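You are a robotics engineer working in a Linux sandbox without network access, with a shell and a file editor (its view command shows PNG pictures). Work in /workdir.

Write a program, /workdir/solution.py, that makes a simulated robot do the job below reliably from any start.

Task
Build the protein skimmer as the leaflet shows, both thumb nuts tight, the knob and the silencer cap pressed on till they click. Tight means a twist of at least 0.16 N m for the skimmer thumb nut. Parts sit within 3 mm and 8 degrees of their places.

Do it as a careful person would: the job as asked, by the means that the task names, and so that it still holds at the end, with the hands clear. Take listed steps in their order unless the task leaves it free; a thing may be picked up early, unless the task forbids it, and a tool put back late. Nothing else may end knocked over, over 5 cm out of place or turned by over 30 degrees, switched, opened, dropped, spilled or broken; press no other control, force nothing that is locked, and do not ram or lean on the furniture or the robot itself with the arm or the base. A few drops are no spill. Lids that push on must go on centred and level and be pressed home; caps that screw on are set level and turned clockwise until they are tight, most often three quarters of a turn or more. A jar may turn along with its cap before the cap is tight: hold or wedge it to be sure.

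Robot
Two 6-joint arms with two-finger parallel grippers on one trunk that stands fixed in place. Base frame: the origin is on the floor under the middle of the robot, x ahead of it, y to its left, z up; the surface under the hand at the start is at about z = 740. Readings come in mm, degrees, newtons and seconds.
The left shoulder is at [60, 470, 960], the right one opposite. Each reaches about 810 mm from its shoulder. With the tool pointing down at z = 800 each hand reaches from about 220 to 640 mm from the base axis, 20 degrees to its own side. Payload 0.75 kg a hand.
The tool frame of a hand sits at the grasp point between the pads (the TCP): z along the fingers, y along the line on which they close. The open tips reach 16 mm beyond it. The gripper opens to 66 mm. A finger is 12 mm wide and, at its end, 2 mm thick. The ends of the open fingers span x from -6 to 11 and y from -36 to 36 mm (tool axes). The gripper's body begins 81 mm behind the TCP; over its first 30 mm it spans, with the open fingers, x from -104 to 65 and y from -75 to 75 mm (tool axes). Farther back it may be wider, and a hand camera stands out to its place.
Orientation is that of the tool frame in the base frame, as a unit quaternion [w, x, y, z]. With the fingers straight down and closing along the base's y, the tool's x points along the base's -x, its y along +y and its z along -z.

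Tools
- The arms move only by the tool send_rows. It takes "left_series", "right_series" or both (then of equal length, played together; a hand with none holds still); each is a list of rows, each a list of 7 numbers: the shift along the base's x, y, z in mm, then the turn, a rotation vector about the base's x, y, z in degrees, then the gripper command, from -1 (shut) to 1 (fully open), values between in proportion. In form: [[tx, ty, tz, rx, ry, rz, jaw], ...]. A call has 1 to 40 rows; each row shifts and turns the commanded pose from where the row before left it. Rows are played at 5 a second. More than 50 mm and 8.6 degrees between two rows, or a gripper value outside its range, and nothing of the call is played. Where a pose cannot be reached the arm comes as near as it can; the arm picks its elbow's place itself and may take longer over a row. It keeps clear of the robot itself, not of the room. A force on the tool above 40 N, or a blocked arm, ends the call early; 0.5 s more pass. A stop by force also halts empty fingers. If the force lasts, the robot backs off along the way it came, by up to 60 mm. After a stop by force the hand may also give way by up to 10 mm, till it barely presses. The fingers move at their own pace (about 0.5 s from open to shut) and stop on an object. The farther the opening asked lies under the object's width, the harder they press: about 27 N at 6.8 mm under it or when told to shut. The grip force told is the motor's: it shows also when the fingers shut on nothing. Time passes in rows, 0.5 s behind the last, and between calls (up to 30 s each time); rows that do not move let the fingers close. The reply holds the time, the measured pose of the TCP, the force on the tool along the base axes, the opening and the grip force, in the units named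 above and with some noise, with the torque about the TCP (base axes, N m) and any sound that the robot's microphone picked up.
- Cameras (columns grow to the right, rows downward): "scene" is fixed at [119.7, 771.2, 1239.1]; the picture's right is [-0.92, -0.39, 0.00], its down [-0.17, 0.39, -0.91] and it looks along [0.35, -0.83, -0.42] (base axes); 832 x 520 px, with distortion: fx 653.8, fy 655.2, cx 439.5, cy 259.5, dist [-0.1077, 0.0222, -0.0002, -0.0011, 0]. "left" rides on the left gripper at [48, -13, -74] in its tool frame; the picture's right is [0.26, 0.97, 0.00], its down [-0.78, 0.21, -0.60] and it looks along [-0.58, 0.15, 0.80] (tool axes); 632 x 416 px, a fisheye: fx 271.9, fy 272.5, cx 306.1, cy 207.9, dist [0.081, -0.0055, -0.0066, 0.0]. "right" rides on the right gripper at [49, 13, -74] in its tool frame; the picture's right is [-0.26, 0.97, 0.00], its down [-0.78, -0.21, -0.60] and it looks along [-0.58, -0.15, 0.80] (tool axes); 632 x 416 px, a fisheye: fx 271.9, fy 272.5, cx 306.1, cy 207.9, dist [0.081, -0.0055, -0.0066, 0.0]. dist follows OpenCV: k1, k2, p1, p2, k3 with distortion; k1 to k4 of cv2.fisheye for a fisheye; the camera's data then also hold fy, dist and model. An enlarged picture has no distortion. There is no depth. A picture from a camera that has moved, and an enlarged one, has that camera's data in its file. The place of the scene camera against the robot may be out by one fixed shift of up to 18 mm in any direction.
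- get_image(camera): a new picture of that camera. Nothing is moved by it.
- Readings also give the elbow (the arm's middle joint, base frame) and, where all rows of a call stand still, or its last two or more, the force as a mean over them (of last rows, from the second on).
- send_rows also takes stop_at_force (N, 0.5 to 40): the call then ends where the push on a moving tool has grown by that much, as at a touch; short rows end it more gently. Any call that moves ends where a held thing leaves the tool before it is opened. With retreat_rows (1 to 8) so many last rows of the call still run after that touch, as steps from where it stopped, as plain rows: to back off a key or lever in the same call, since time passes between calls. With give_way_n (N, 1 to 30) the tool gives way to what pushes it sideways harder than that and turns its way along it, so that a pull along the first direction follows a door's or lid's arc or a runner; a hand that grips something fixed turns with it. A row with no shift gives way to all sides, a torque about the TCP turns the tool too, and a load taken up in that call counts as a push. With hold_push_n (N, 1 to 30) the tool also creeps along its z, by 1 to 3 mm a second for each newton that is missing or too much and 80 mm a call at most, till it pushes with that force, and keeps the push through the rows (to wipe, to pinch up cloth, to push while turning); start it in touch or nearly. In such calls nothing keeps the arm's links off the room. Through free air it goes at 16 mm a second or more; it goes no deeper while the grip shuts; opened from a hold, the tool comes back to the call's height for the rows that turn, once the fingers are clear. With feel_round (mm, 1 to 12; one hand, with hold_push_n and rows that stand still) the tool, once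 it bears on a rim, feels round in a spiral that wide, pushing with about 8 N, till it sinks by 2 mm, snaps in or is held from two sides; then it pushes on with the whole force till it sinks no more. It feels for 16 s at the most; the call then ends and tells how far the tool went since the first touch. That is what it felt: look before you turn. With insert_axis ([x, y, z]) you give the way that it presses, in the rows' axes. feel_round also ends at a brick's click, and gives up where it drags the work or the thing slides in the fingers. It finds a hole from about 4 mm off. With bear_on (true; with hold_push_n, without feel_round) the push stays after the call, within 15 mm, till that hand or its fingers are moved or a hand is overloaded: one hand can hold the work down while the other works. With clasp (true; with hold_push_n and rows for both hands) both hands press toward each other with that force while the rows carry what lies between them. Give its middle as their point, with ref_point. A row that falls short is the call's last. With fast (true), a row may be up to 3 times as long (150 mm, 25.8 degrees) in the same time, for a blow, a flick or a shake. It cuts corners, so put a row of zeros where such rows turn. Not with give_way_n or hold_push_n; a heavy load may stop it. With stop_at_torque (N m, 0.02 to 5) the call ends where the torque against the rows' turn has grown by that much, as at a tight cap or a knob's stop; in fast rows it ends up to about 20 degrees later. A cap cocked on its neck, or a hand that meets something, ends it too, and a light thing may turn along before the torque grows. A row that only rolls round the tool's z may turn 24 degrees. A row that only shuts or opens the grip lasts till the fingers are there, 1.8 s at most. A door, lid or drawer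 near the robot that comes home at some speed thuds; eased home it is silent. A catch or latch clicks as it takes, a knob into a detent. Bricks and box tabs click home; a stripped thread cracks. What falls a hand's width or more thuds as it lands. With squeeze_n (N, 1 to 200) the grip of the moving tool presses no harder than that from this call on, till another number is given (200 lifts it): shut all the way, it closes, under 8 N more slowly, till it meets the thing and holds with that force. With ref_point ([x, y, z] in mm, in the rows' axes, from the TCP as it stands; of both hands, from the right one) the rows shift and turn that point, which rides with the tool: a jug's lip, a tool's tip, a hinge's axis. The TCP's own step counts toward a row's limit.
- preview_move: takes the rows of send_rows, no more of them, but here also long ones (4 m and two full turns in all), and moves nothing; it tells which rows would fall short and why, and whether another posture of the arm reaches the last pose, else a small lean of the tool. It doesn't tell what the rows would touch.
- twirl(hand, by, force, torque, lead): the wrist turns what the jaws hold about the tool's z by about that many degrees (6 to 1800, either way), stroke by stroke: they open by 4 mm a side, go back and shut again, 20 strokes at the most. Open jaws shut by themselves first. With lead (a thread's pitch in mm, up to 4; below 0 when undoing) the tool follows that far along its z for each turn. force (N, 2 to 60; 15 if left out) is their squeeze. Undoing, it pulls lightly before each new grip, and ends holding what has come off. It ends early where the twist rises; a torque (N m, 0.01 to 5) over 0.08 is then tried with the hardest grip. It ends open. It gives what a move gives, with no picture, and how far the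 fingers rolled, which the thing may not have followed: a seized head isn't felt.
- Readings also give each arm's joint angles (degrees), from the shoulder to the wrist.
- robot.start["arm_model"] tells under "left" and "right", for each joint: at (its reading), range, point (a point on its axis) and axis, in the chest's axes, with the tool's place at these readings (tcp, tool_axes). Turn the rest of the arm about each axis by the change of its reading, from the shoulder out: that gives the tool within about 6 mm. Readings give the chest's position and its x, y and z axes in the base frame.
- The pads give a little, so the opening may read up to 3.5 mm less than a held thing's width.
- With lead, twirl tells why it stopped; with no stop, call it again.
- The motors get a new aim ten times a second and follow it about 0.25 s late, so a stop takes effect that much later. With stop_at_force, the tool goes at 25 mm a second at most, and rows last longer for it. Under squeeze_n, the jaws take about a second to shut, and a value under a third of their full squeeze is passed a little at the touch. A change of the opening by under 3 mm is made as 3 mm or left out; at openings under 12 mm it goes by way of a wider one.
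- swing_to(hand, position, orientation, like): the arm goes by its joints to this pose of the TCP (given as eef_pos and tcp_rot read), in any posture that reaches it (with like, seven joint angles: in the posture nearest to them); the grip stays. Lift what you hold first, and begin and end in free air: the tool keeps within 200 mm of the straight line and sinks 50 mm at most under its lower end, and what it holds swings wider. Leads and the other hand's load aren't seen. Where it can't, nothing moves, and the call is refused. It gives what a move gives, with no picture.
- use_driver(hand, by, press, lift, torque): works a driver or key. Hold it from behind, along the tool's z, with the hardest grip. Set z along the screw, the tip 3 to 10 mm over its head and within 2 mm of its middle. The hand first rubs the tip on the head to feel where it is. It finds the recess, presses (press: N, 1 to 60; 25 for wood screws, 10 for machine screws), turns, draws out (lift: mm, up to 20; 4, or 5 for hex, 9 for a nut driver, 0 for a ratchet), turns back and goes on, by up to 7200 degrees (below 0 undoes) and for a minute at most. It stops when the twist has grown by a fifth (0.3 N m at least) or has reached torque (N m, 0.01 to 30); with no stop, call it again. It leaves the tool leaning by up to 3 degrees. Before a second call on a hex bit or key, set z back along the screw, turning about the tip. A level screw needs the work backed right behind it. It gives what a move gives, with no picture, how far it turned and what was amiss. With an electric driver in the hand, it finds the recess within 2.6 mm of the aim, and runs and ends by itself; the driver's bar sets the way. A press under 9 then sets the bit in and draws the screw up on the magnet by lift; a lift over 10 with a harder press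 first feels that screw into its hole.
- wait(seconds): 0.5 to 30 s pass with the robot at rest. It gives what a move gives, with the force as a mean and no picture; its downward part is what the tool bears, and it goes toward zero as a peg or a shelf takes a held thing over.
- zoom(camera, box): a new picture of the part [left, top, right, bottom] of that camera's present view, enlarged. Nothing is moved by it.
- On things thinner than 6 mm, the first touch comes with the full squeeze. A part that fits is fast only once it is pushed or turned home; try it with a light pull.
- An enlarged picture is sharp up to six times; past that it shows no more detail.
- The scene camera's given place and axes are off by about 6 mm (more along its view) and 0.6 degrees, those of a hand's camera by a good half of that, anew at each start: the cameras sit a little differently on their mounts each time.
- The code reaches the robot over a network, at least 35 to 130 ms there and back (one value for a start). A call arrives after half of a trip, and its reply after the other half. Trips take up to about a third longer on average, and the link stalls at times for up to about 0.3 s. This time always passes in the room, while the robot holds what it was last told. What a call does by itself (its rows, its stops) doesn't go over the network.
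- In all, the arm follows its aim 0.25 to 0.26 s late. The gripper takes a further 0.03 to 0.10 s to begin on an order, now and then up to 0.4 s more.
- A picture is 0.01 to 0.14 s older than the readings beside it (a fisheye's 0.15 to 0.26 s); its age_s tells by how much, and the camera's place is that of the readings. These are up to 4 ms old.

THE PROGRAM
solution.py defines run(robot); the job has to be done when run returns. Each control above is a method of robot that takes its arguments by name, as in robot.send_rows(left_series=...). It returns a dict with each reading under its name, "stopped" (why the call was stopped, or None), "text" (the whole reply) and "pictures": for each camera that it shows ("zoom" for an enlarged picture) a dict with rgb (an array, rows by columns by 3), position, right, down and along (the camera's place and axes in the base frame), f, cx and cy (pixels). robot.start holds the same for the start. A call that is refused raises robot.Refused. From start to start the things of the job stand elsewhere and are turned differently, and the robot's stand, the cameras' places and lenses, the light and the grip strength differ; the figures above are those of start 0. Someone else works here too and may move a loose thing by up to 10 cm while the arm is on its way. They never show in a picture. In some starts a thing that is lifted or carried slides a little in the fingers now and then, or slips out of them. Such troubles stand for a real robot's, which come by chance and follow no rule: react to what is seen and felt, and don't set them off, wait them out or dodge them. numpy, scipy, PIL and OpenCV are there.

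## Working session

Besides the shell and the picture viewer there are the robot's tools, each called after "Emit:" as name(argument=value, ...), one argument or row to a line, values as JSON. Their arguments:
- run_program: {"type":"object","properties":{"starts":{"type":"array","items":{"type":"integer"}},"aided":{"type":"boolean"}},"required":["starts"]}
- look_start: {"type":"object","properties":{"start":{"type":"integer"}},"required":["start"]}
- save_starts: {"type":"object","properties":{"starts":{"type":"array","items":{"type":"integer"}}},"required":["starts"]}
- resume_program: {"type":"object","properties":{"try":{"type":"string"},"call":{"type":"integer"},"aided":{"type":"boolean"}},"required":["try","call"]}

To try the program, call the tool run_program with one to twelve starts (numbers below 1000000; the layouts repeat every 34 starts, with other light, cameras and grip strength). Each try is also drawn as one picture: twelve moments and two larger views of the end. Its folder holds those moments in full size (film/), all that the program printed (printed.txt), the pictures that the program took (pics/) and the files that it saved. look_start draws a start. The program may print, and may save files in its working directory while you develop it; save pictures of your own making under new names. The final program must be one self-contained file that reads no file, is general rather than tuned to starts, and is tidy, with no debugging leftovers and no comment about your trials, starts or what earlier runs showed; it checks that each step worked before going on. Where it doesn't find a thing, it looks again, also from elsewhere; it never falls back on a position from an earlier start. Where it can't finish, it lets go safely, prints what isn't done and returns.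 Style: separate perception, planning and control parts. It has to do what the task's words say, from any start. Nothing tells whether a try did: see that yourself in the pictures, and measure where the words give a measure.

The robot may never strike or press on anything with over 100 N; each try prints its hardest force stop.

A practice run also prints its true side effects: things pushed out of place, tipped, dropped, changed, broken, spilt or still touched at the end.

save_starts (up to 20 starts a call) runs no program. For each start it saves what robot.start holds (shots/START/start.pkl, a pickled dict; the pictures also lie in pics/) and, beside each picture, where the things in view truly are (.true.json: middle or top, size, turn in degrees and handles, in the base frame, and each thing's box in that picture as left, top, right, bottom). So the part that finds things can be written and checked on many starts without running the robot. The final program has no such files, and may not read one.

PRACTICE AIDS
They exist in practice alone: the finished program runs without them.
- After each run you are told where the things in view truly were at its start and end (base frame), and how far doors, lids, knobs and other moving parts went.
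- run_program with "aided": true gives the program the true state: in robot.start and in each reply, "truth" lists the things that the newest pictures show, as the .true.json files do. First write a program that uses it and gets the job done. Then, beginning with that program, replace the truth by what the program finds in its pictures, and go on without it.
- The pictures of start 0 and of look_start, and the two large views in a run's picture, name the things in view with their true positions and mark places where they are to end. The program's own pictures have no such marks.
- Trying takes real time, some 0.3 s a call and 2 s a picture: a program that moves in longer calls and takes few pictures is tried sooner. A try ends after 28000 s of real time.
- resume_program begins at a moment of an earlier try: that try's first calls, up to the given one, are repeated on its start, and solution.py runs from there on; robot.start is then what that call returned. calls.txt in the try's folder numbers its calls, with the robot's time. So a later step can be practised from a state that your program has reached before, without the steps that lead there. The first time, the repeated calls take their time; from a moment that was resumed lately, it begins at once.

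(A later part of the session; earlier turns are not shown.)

```bash
cd /workdir && ls -la . src exp tools runs && wc -l src/*.py exp/*.py
```

```text
.:
total 136
drwxr-xr-x  9 agent agent  4096 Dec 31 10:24 .
drwxr-xr-x 22 root  root   4096 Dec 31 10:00 ..
drwxr-xr-x  2 agent agent  4096 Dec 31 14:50 exp
drwxr-xr-x  2 agent agent  4096 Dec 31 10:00 pics
drwxr-xr-x 22 agent agent  4096 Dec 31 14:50 runs
drwxr-xr-x 22 agent agent  4096 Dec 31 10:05 shots
-rw-r--r--  1 agent agent 91798 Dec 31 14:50 solution.py
drwxr-xr-x  2 agent agent  4096 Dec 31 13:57 src
drwxr-xr-x  3 agent agent  4096 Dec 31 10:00 start0
drwxr-xr-x  2 agent agent  4096 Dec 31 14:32 tools

exp:
total 64
drwxr-xr-x 2 agent agent 4096 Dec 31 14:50 .
drwxr-xr-x 9 agent agent 4096 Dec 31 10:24 ..
-rw-r--r-- 1 agent agent 6023 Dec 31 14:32 common.py
-rw-r--r-- 1 agent agent 1024 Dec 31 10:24 e1.py
-rw-r--r-- 1 agent agent  534 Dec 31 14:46 e10.py
-rw-r--r-- 1 agent agent 1275 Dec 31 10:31 e2.py
-rw-r--r-- 1 agent agent 2044 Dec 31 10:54 e3.py
-rw-r--r-- 1 agent agent 1261 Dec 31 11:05 e4.py
-rw-r--r-- 1 agent agent 1146 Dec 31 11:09 e5.py
-rw-r--r-- 1 agent agent 1210 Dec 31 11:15 e6.py
-rw-r--r-- 1 agent agent 2269 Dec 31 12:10 e7.py
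-rw-r--r-- 1 agent agent 2724 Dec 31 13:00 e8.py
-rw-r--r-- 1 agent agent 1014 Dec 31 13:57 e9.py
-rw-r--r-- 1 agent agent   92 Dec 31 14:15 r.py
-rw-r--r-- 1 agent agent  241 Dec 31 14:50 r2.py

runs:
total 88
drwxr-xr-x 22 agent agent 4096 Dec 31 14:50 .
drwxr-xr-x  9 agent agent 4096 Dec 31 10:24 ..
drwxr-xr-x  4 agent agent 4096 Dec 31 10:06 002_start3
drwxr-xr-x  4 agent agent 4096 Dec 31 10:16 003_start3
drwxr-xr-x  4 agent agent 4096 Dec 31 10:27 004_start0
drwxr-xr-x  4 agent agent 4096 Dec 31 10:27 004_start3
drwxr-xr-x  4 agent agent 4096 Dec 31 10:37 005_start0
drwxr-xr-x  4 agent agent 4096 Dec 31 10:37 005_start12
drwxr-xr-x  4 agent agent 4096 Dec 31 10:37 005_start3
drwxr-xr-x  4 agent agent 4096 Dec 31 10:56 006_start3
drwxr-xr-x  4 agent agent 4096 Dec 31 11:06 007_start3
drwxr-xr-x  4 agent agent 4096 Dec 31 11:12 008_start3
drwxr-xr-x  4 agent agent 4096 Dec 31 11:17 009_start0
drwxr-xr-x  4 agent agent 4096 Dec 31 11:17 009_start3
drwxr-xr-x  4 agent agent 4096 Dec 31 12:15 010_start3
drwxr-xr-x  5 agent agent 4096 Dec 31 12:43 011_start3
drwxr-xr-x  5 agent agent 4096 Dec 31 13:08 012_start3
drwxr-xr-x  5 agent agent 4096 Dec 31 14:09 013_start3
drwxr-xr-x  5 agent agent 4096 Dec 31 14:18 014_start3
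drwxr-xr-x  5 agent agent 4096 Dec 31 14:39 015_start3
drwxr-xr-x  5 agent agent 4096 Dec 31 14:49 016_start3
drwxr-xr-x  5 agent agent 4096 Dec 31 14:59 017_start3

src:
total 108
drwxr-xr-x 2 agent agent  4096 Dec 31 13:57 .
drwxr-xr-x 9 agent agent  4096 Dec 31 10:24 ..
-rw-r--r-- 1 agent agent  5124 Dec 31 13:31 a_geom.py
-rw-r--r-- 1 agent agent  8089 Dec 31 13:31 b_shape.py
-rw-r--r-- 1 agent agent  6923 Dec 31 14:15 c_parts.py
-rw-r--r-- 1 agent agent 14583 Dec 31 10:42 d_edges.py
-rw-r--r-- 1 agent agent  5182 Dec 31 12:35 e_world.py
-rw-r--r-- 1 agent agent  7828 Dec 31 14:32 f_eyes.py
-rw-r--r-- 1 agent agent  8331 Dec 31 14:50 g_arm.py
-rw-r--r-- 1 agent agent 17201 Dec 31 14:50 h_plan.py
-rw-r--r-- 1 agent agent 11259 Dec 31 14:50 j_work.py

tools:
total 125832
drwxr-xr-x 2 agent agent      4096 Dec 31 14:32 .
drwxr-xr-x 9 agent agent      4096 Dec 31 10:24 ..
-rw-r--r-- 1 agent agent      1976 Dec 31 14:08 bundle.py
-rw-r--r-- 1 agent agent      1637 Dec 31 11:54 calib.pkl
-rw-r--r-- 1 agent agent      2838 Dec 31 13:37 dry.py
-rw-r--r-- 1 agent agent       288 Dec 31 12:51 f.sh
-rw-r--r-- 1 agent agent       295 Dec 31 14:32 l.sh
-rw-r--r-- 1 agent agent      1409 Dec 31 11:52 layouts.py
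-rw-r--r-- 1 agent agent      1409 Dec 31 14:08 lib.py
-rw-r--r-- 1 agent agent        59 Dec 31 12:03 mk.sh
-rw-r--r-- 1 agent agent       596 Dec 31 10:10 mont.py
-rw-r--r-- 1 agent agent      1334 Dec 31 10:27 plot.py
-rw-r--r-- 1 agent agent      2476 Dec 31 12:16 prof.py
-rw-r--r-- 1 agent agent       152 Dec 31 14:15 rs.sh
-rw-r--r-- 1 agent agent       809 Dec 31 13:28 sag.py
-rw-r--r-- 1 agent agent 128783529 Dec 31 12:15 views.pkl
   173 src/a_geom.py
   160 src/b_shape.py
   132 src/c_parts.py
   270 src/d_edges.py
   134 src/e_world.py
   160 src/f_eyes.py
   169 src/g_arm.py
   335 src/h_plan.py
   221 src/j_work.py
    96 exp/common.py
    17 exp/e1.py
     9 exp/e10.py
    23 exp/e2.py
    32 exp/e3.py
    20 exp/e4.py
    21 exp/e5.py
    20 exp/e6.py
    33 exp/e7.py
    28 exp/e8.py
    17 exp/e9.py
     2 exp/r.py
     6 exp/r2.py
  2078 total
```

```bash
cd /workdir && cat src/a_geom.py src/b_shape.py src/c_parts.py
```

```text
import functools
import itertools
import math
from typing import NamedTuple

import cv2
import numpy as np
from scipy.spatial import ConvexHull, cKDTree

# ======================================================================
# Geometry and kinematics
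# ======================================================================

EX, EY, EZ = np.eye(3)
DEG = math.pi / 180


def unit(v):
    v = np.asarray(v, float)
    return v / np.maximum(np.linalg.norm(v, axis=-1, keepdims=True), 1e-12)


def norm(v):
    return float(np.linalg.norm(v))


def rot(vector):
    """Rotation matrix of a rotation vector in radians."""
    return cv2.Rodrigues(np.asarray(vector, float).reshape(3, 1))[0]


def rotvec(matrix):
    skew = np.array([matrix[2, 1] - matrix[1, 2], matrix[0, 2] - matrix[2, 0], matrix[1, 0] - matrix[0, 1]]) / 2
    sine, cosine = norm(skew), (np.trace(matrix) - 1) / 2
    if cosine < -0.9:
        return cv2.Rodrigues(np.ascontiguousarray(matrix))[0].ravel()
    return skew if sine < 1e-9 else skew * (math.atan2(sine, cosine) / sine)


def rot_y(a):
    c, s = math.cos(a), math.sin(a)
    return np.array([[c, 0, s], [0, 1, 0], [-s, 0, c]])


def rot_z(a):
    c, s = math.cos(a), math.sin(a)
    return np.array([[c, -s, 0], [s, c, 0], [0, 0, 1]])


def pose(position=(0, 0, 0), rotation=None):
    T = np.eye(4)
    T[:3, 3] = position
    if rotation is not None:
        T[:3, :3] = rotation
    return T


def inv(T):
    return pose(-T[:3, :3].T @ T[:3, 3], T[:3, :3].T)


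def apply(T, points):
    return np.asarray(points, float) @ T[:3, :3].T + T[:3, 3]


def shifted(T, by):
    return pose(T[:3, 3] + by, T[:3, :3])


def raised(T, by):
    return shifted(T, EZ * by)


def spun(T, angle):
    """The pose turned about its own z."""
    return pose(T[:3, 3], T[:3, :3] @ rot_z(angle))


def nudged(T, twist):
    """The pose shifted by twist[:3] and turned about its own origin by twist[3:], in the outer axes."""
    return pose(T[:3, 3] + twist[:3], rot(twist[3:]) @ T[:3, :3])


def twist_between(A, B):
    return np.concatenate([B[:3, 3] - A[:3, 3], rotvec(B[:3, :3] @ A[:3, :3].T)])


def turn_onto(a, b):
    """The least rotation that takes direction a to direction b."""
    axis = np.cross(a, b)
    return rot(unit(axis) * math.atan2(norm(axis), np.dot(a, b)))


def angle_between(a, b):
    return math.atan2(norm(np.cross(a, b)), np.dot(a, b))


def wrap(angle):
    return (angle + math.pi) % (2 * math.pi) - math.pi


def yaw_of(T):
    return math.atan2(T[1, 0], T[0, 0])


def from_quaternion(q):
    q = unit(q)
    return rot(unit(q[1:]) * 2 * math.atan2(norm(q[1:]), q[0]))


def to_quaternion(R):
    v = rotvec(R)
    return [math.cos(norm(v) / 2), *(unit(v) * math.sin(norm(v) / 2))]


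def tool_axes(azimuth, lean=0.0, roll=0.0):
    """The fingers point down, leaning toward the azimuth; with no roll the hand's camera is underneath."""
    return rot_z(azimuth) @ rot_y(math.pi - lean) @ rot_z(roll)


# An arm's joints are waist, shoulder, elbow, forearm roll, wrist pitch and wrist roll; its origin is the shoulder.
UPPER_ARM, FOREARM, HAND = np.array([59.55, 0.0, 300.0]), 300.0, 199.75
JOINT_LOW, JOINT_HIGH = np.radians([-168, -99, 26, -135, 14, -164]), np.radians([168, 66, 170, 135, 118, 164])


def chain(q):
    """Points on the joints' axes, the axes, and the tool's pose."""
    R1 = rot_z(q[0])
    elbow = R1 @ rot_y(q[1]) @ UPPER_ARM
    R3 = R1 @ rot_y(q[1] + q[2])
    wrist = elbow + R3[:, 2] * FOREARM
    R4 = R3 @ rot_z(q[3])
    R6 = R4 @ rot_y(q[4]) @ rot_z(q[5])
    points = np.array([np.zeros(3), np.zeros(3), elbow, wrist, wrist, wrist])
    axes = np.array([EZ, R1[:, 1], R1[:, 1], R3[:, 2], R4[:, 1], R6[:, 2]])
    return points, axes, pose(wrist + R6[:, 2] * HAND, R6)


def forward(q):
    return chain(q)[2]


def jacobian(q):
    points, axes, T = chain(q)
    return np.vstack([np.cross(axes, T[:3, 3] - points).T, axes.T])


def inverse(T, limits=True):
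    """Joint angles with the elbow up and the wrist bent downward, or None."""
    w = T[:3, 3] - T[:3, 2] * HAND
    out, span, upper = math.hypot(w[0], w[1]), norm(w), norm(UPPER_ARM)
    cosine = (span ** 2 - upper ** 2 - FOREARM ** 2) / (2 * upper * FOREARM)
    if abs(cosine) >= 1:
        return None
    bend, crank = math.acos(cosine), math.atan2(UPPER_ARM[0], UPPER_ARM[2])
    q0 = math.atan2(w[1], w[0])
    q1 = math.atan2(out, w[2]) - math.atan2(FOREARM * math.sin(bend), upper + FOREARM * cosine) - crank
    q2 = bend + crank
    W = (rot_z(q0) @ rot_y(q1 + q2)).T @ T[:3, :3]
    q = np.array([q0, q1, q2, math.atan2(W[1, 2], W[0, 2]), math.acos(min(1.0, max(-1.0, W[2, 2]))),
                  math.atan2(W[2, 1], -W[2, 0])])
    if limits and (np.any(q < JOINT_LOW) or np.any(q > JOINT_HIGH)):
        return None
    return q


def weight_torques(q):
    """The torques of the arm's own weight at its joints, in N m."""
    points, axes, T = chain(q)
    hand = 0.8 * 100 * T[:3, 2]
    forearm = hand + 1.17 * (points[3] - points[2])
    arm = forearm + 2.09 * points[2]
    return 0.00981 * (np.cross([arm, arm, forearm, hand, hand, hand], -EZ) * axes).sum(1)


# ======================================================================
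# Shapes: solids that can be ray-cast and outlined
# ======================================================================

ANY, TABLE, WHITE, RED, BLUE, YELLOW, BLACK, WOOD, GLASS, STEEL, FINGER = range(11)


class Lathe:
    """A solid of revolution about a vertical axis; the (r, z) profile runs with the solid on its left."""

    def __init__(self, material, profile, at=(0, 0), outlined=True):
        self.material, self.outlined = material, outlined
        self.at = np.array([at[0], at[1], 0.0])
        self.a = np.array(profile, float)
        self.b = np.roll(self.a, -1, axis=0)
        step = unit(self.b - self.a)
        self.normals = np.c_[step[:, 1], -step[:, 0]]
        self.real = self.a[:, 0] + self.b[:, 0] > 0
        self.radius = self.a[:, 0].max()
        self.low = self.at + [-self.radius, -self.radius, self.a[:, 1].min()]
        self.high = self.at + [self.radius, self.radius, self.a[:, 1].max()]

    def cast(self, eye, rays):
        """Distance to the first hit along each ray, and the face that is hit."""
        eye = eye - self.at
        faces = np.flatnonzero(self.real)
        a, span, (nr, nz) = self.a[faces], (self.b - self.a)[faces], self.normals[faces].T
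        flat = (rays[:, :2] ** 2).sum(1)[:, None]
        mixed, rise = (rays[:, :2] @ eye[:2])[:, None], rays[:, 2:]
        offset = nr * a[:, 0] + nz * (a[:, 1] - eye[2])
        A = nr ** 2 * flat - (nz * rise) ** 2 + 1e-15
        B = nr ** 2 * mixed + offset * nz * rise
        C = nr ** 2 * (eye[:2] @ eye[:2]) - offset ** 2
        disc = np.where(nr == 0, 0, B * B - A * C)
        root = np.sqrt(np.maximum(disc, 0))
        best = np.full(A.shape, np.inf)
        for t in ((-B - root) / A, (-B + root) / A):
            dr = np.sqrt(np.maximum(flat * t * t + 2 * mixed * t + eye[:2] @ eye[:2], 0)) - a[:, 0]
            dz = eye[2] + t * rise - a[:, 1]
            along = (dr * span[:, 0] + dz * span[:, 1]) / (span ** 2).sum(1)
            hit = (disc >= 0) & (t > 0) & (along >= 0) & (along <= 1) & (np.abs(dr * nr + dz * nz) < 1e-2)
            best = np.where(hit & (t < best), t, best)
        return best.min(1), faces[best.argmin(1)]

    def outline(self, eye, spacing):
        """Points on corners and silhouettes, their tangents and the faces on their two sides."""
        eye = eye - self.at
        pieces = []
        for i, (a, b, n) in enumerate(zip(self.a, self.b, self.normals)):
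            if a[0] > 0:
                count = int(np.clip(2 * math.pi * a[0] / spacing, 8, 240))
                turn = np.arange(count) * (2 * math.pi / count)
                c, s, level = np.cos(turn), np.sin(turn), np.zeros(count)
                pieces.append((np.c_[a[0] * c, a[0] * s, level + a[1]], np.c_[-s, c, level], (i - 1) % len(self.a), i))
            if self.real[i] and abs(n[0]) > 0.05:
                cosine = (a[0] - n[1] * (eye[2] - a[1]) / n[0]) / max(norm(eye[:2]), 1e-6)
                for side in ((1, -1) if abs(cosine) < 0.98 else ()):
                    turn = math.atan2(eye[1], eye[0]) + side * math.acos(cosine)
                    ends = [np.array([r * math.cos(turn), r * math.sin(turn), z]) for r, z in (a, b)]
                    pieces.append((*dotted(*ends, spacing), i, i))
        return [(points + self.at, *rest) for points, *rest in pieces]

    def distance(self, points):
        """Distance of points from the solid, below zero inside it."""
        p = np.c_[np.hypot(*(points[:, :2] - self.at[:2]).T), points[:, 2]][:, None]
        a, b = self.a[self.real], self.b[self.real]
        along = np.clip(((p - a) * (b - a)).sum(2) / ((b - a) ** 2).sum(1), 0, 1)
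        gap = np.linalg.norm(p - a - along[..., None] * (b - a), axis=2).min(1)
        crossing = (a[:, 1] > p[..., 1]) != (b[:, 1] > p[..., 1])
        at_r = a[:, 0] + (p[..., 1] - a[:, 1]) * (b[:, 0] - a[:, 0]) / (b[:, 1] - a[:, 1] + 1e-12)
        return np.where((crossing & (at_r > p[..., 0])).sum(1) % 2 == 1, -gap, gap)

    def surface(self, spacing):
        """Points on the faces that look outward or up."""
        rings = []
        for a, b, n in zip(self.a, self.b, self.normals):
            for r, z in np.linspace(a, b, int(norm(b - a) / spacing) + 2)[1:] if n.max() > 0.1 else [b]:
                turn = np.linspace(0, 2 * math.pi, int(2 * math.pi * r / spacing) + 1, endpoint=False)
                rings.append(np.c_[r * np.cos(turn), r * np.sin(turn), np.full(len(turn), z)])
        return np.vstack(rings) + self.at


class Block:
    """The convex hull of some corners."""

    def __init__(self, material, corners, outlined=True):
        self.material, self.outlined = material, outlined
        self.corners = corners = np.array(corners, float)
        self.low, self.high = corners.min(0), corners.max(0)
        planes = {}
        for plane in ConvexHull(corners).equations:
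            planes.setdefault(tuple(np.flatnonzero(np.abs(corners @ plane[:3] + plane[3]) < 0.03)), plane)
        members = sorted(planes)
        self.planes = np.array([planes[m] for m in members])
        self.edges = [(*corners[sorted(set(a) & set(b))], i, j) for (i, a), (j, b)
                      in itertools.combinations(enumerate(members), 2) if len(set(a) & set(b)) == 2]

    def cast(self, eye, rays):
        rate = rays @ self.planes[:, :3].T + 1e-15
        t = -(self.planes[:, :3] @ eye + self.planes[:, 3]) / rate
        entering = np.where(rate < 0, t, -np.inf)
        enter, leave = entering.max(1), np.where(rate > 0, t, np.inf).min(1)
        return np.where((enter < leave) & (enter > 0), enter, np.inf), entering.argmax(1)

    def outline(self, eye, spacing):
        return [(*dotted(a, b, spacing), i, j) for a, b, i, j in self.edges]

    def distance(self, points):
        return (points @ self.planes[:, :3].T + self.planes[:, 3]).max(1)

    def surface(self, spacing):
        """Points on the top and the sides of the box round the block."""
        points = lattice(*(np.linspace(a, b, int((b - a) / spacing) + 2) for a, b in zip(self.low, self.high)))
        return points[(points == self.high).any(1) | (points == self.low)[:, :2].any(1)]


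def lattice(*axes):
    return np.stack(np.meshgrid(*axes, indexing="ij"), -1).reshape(-1, len(axes))


def dotted(a, b, spacing):
    count = int(min(round(norm(b - a) / spacing), 200))
    return a + (np.arange(count)[:, None] + 0.5) / max(count, 1) * (b - a), np.tile(unit(b - a), (count, 1))


def box(material, xs, ys, zs, outlined=True):
    return Block(material, list(itertools.product(xs, ys, zs)), outlined)


def rod(material, radius, bottom, top, at=(0, 0), outlined=True):
    return Lathe(material, [(0, bottom), (radius, bottom), (radius, top), (0, top)], at, outlined)


def bounds(solids):
    """The eight corners of the box round some solids."""
    low, high = np.min([s.low for s in solids], 0), np.max([s.high for s in solids], 0)
    return np.array(list(itertools.product(*zip(low, high))))


def cast_rays(placed, rays):
    """First opaque hits of rays from the origin among (solids, pose) pairs: distance, material, solid and face."""
    depth = np.full(len(rays), np.inf)
    material, owner, face = (np.full(len(rays), v) for v in (ANY, -1, -1))
    for number, (solids, T) in enumerate(placed):
        eye, local = inv(T)[:3, 3], rays @ T[:3, :3]
        per_unit = 1 / (local + 1e-15)
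        for k, solid in enumerate(solids):
            if solid.material == GLASS:
                continue
            t0, t1 = (solid.low - eye) * per_unit, (solid.high - eye) * per_unit
            enter, leave = np.minimum(t0, t1).max(1), np.maximum(t0, t1).min(1)
            near = np.flatnonzero((enter <= leave) & (leave > 0) & (enter < depth))
            if len(near):
                t, f = solid.cast(eye, local[near])
                first = t < depth[near]
                near = near[first]
                depth[near], material[near], owner[near], face[near] = t[first], solid.material, number * 100 + k, f[first]
    return depth, material, owner, face


# ======================================================================
# The robot's hand and the parts of the kit, in mm; a part's origin is the middle of its underside
# ======================================================================

TABLE_Z = 740.0
PLATFORM_X, PLATFORM_Z = 195.0, 845.0

PADS = np.array([3.55, 0.0, 13.6])
HAND_BODY = [box(FINGER, *span, outlined=False) for span in (
    ((-21, 22), (-75, 75), (-104, -76)), ((-35, 35), (-45, 45), (-104, -91)), ((-35, 35), (-35, 35), (-215, -104)),
    ((-113, -35), (-24, 24), (-140, -98)))]
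ARM_LINK = [rod(FINGER, 36, -25, 325, outlined=False)]


@functools.lru_cache
def table_top(edge):
    return [box(TABLE, (edge, 760), (-680, 680), (TABLE_Z - 30, TABLE_Z))]


@functools.lru_cache
def hand_camera(sign):
    return [box(FINGER, (22, 48), (-sign * 5, -sign * 22), (-94, -85), False),
            box(FINGER, (43, 68), (-sign * 1, -sign * 28), (-99, -70), False)]


@functools.lru_cache(maxsize=64)
def fingers(width):
    """The two fingers at an opening, in the tool's axes."""
    blade = (((-1.45, 8.55), (0.05, 1.7), 15.6), ((-19.3, 18.15), (4.95, 24.1), -34))
    bulge = (((-19, 18), (5, 24), -33), ((-23, 28), (5.5, 28), -43), ((-27, 31), (5.5, 29), -52),
             ((-27, 28), (5.5, 29), -60))
    root = (((-20, 22), (4, 29), -60), ((-20, 22), (4, 29), -76))
    return [Block(FINGER, [(x, side * (width / 2 + y), z) for xs, ys, z in piece for x in xs for y in ys], piece is blade)
            for side in (1, -1) for piece in (blade, bulge, root)]


def tube(material, inner, outer, bottom, top):
    return Lathe(material, [(inner, bottom), (outer, bottom), (outer, top), (inner, top)])


def seal(inner, outer, c):
    return Lathe(BLACK, [(inner + c, 0), (outer - c, 0), (outer, c), (outer, 5 - c), (outer - c, 5), (inner + c, 5),
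                         (inner, 5 - c), (inner, c)])


SHAPES = {
    "base": [
        Block(WHITE, [(sx * (89.8 - d), sy * (59.8 - d), z) for sx in (1, -1) for sy in (1, -1)
                      for d, z in ((1.9, 0), (0, 1.9), (0, 10.4), (1.6, 12))]),
        *[rod(WHITE, 6, 12, 127, (x, -10)) for x in (-66, 66)],
        *[Lathe(STEEL, [(0, 127), (3, 127), (3, 143), (1.9, 144), (0, 144)], (x, -10)) for x in (-66, 66)],
        Lathe(WHITE, [(20.75, 12), (25.2, 12), (25.2, 21.5), (23.7, 23), (22.25, 23), (20.75, 21.5)], (0, -10)),
        Lathe(BLUE, [(5.45, 12), (10.25, 12), (10.25, 26), (8.25, 26), (5.45, 23)], (-46, 36)),
        Lathe(RED, [(8.55, 12), (13.3, 12), (13.3, 26), (11.4, 26), (8.55, 23)], (46, 36))],
    "seal board": [box(WOOD, (-97, 72), (-35.5, 35.5), (0, 8)), box(WOOD, (-76.5, -4.5), (-8, 8), (8, 17)),
                   box(WOOD, (15, 66.5), (-6, 6), (8, 17))],
    "pipe stand": [box(WOOD, (-51, 117.5), (-34.5, 34.5), (0, 8)), box(WOOD, (-46, 47), (-22, 22), (8, 40))],
    "pump": [Lathe(BLACK, [(0, 0), (19, 0), (20, 1), (20, 37), (16.4, 40), (5.95, 40), (5.95, 54.5), (4.5, 56), (0, 56)])],
    "large seal": [seal(25.87, 29.13, 0.65)],
    "bubble plate": [Lathe(RED, [(6.5, 0), (23.55, 0), (23.55, 10.5), (22.55, 11.5), (6.5, 11.5)])],
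    "body tube": [tube(GLASS, 25.85, 29, 0, 110)],
    "cone plate": [
        box(RED, (-80, 80), (-36, 62), (0, 8)),
        Lathe(WHITE, [(11, 8), (29, 8), (18, 30.5), (18, 50), (15.55, 50), (14.4, 48.8), (14.4, 36), (11, 36)]),
        *[rod(RED, radius, 7, 8.02, at) for radius, at in ((3.75, (66, 0)), (3.75, (-66, 0)), (5.85, (-46, 46)),
                                                           (8.85, (46, 46)))]],
    "thumb nut": [Lathe(WHITE, [(3.4, 0), (8, 0), (8, 6), (12.55, 6), (12.55, 16), (11.5, 17), (3.4, 17)])],
    "air pipe": [Lathe(BLUE, [(2.75, 0), (4, 0), (5, 1), (5, 144), (4, 145), (2.75, 145)])],
    "outlet pipe": [Lathe(WHITE, [(5.5, 0), (7, 0), (8, 1), (8, 149), (7, 150), (5.5, 150)])],
    "silencer": [Lathe(BLUE, [(5.4, 0), (8.9, 0), (8.9, 9.7), (15, 14.2), (15, 16), (18.5, 19.3), (18.5, 27), (15, 27),
                              (15, 35.6), (11.9, 35.6), (11.9, 18), (0, 18), (0, 12), (5.4, 12)])],
    "knob": [Lathe(BLACK, [(8.3, 0), (14.25, 0), (14.25, 11.3), (13.85, 11.8), (13.85, 15.6), (11.8, 17.7), (0, 17.7),
                           (0, 12), (8.3, 12)])],
    "foam": [Lathe(YELLOW, [(0, 0), (9.8, 0), (11.2, 1.4), (11.2, 30.5), (9.7, 32), (0, 32)])],
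    "silencer cap": [Lathe(WHITE, [(15.4, 0), (18.35, 0), (18.35, 26.4), (16.35, 28.4), (0, 28.4), (0, 24), (15.4, 24)])],
    "neck tube": [tube(GLASS, 11.15, 14, 0, 63.6)],
    "small seal": [seal(14.55, 19.05, 0.8)],
    "collection cup": [tube(RED, 14.65, 29.05, 0, 3), tube(GLASS, 26, 29.05, 3, 59.7), tube(GLASS, 14.65, 17.3, 3, 21.7)],
    "cup lid": [Lathe(RED, [(0, 0), (23.2, 0), (25.2, 2), (25.2, 6), (30, 6), (30, 9), (29, 10), (0, 10)]),
                Lathe(WHITE, [(0, 10), (9, 10), (9, 24), (7, 26), (0, 26)])],
}


class Grip(NamedTuple):
    """Where the pads take a part: across its middle, or across its wall at a radius."""
    height: float
    width: float
    wall: float = 0.0
    lift: float = 25.0
    pinch: float = 66.0
    centre: tuple = (0, 0)


GRIPS = {
    "base": Grip(17, 50.3, centre=(0, -10)), "large seal": Grip(4.3, 3.1, wall=27.6), "pump": Grip(30, 40),
    "bubble plate": Grip(7, 47.1), "body tube": Grip(99, 58), "cone plate": Grip(41, 36), "thumb nut": Grip(11, 25.1),
    "air pipe": Grip(136, 10, lift=52), "outlet pipe": Grip(140, 16, lift=52), "silencer": Grip(24, 37, lift=40),
    "knob": Grip(10, 28.3), "foam": Grip(26, 22.4, pinch=3), "silencer cap": Grip(19, 36.7), "neck tube": Grip(54, 28),
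    "small seal": Grip(4.3, 4.4, wall=16.8), "collection cup": Grip(50, 58.1), "cup lid": Grip(19, 18),
}


class Step(NamedTuple):
    """A part goes to a seat in its host's axes; the gates are the heights above the seat at which it must enter."""
    part: str
    host: str
    seat: tuple
    gates: tuple
    finish: str = "press"


LEAFLET = [
    Step("large seal", "base", (0, -10, 12), (11,), "slip on"),
    Step("pump", "base", (0, -10, 12), (11,)),
    Step("bubble plate", "pump", (0, 0, 40), (16,)),
    Step("body tube", "base", (0, -10, 17), (47, 6)),
    Step("cone plate", "base", (0, -10, 127), (17,)),
    Step("first nut", "base", (-66, -10, 135), (9,), "screw"),
    Step("second nut", "base", (66, -10, 135), (9,), "screw"),
    Step("air pipe", "cone plate", (-46, 46, -115), (123, 14)),
    Step("outlet pipe", "cone plate", (46, 46, -115), (123, 14)),
    Step("silencer", "air pipe", (0, 0, 133), (12,)),
    Step("knob", "outlet pipe", (0, 0, 138), (12,), "click"),
    Step("foam", "silencer", (0, 0, 18), (17.6,)),
    Step("silencer cap", "silencer", (0, 0, 27), (23, 8.6), "click"),
    Step("neck tube", "cone plate", (0, 0, 36), (14,)),
    Step("small seal", "neck tube", (0, 0, 14), (49.6,), "slip on"),
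    Step("collection cup", "neck tube", (0, 0, 19), (44.6,)),
    Step("cup lid", "collection cup", (0, 0, 53.7), (6,)),
]
```

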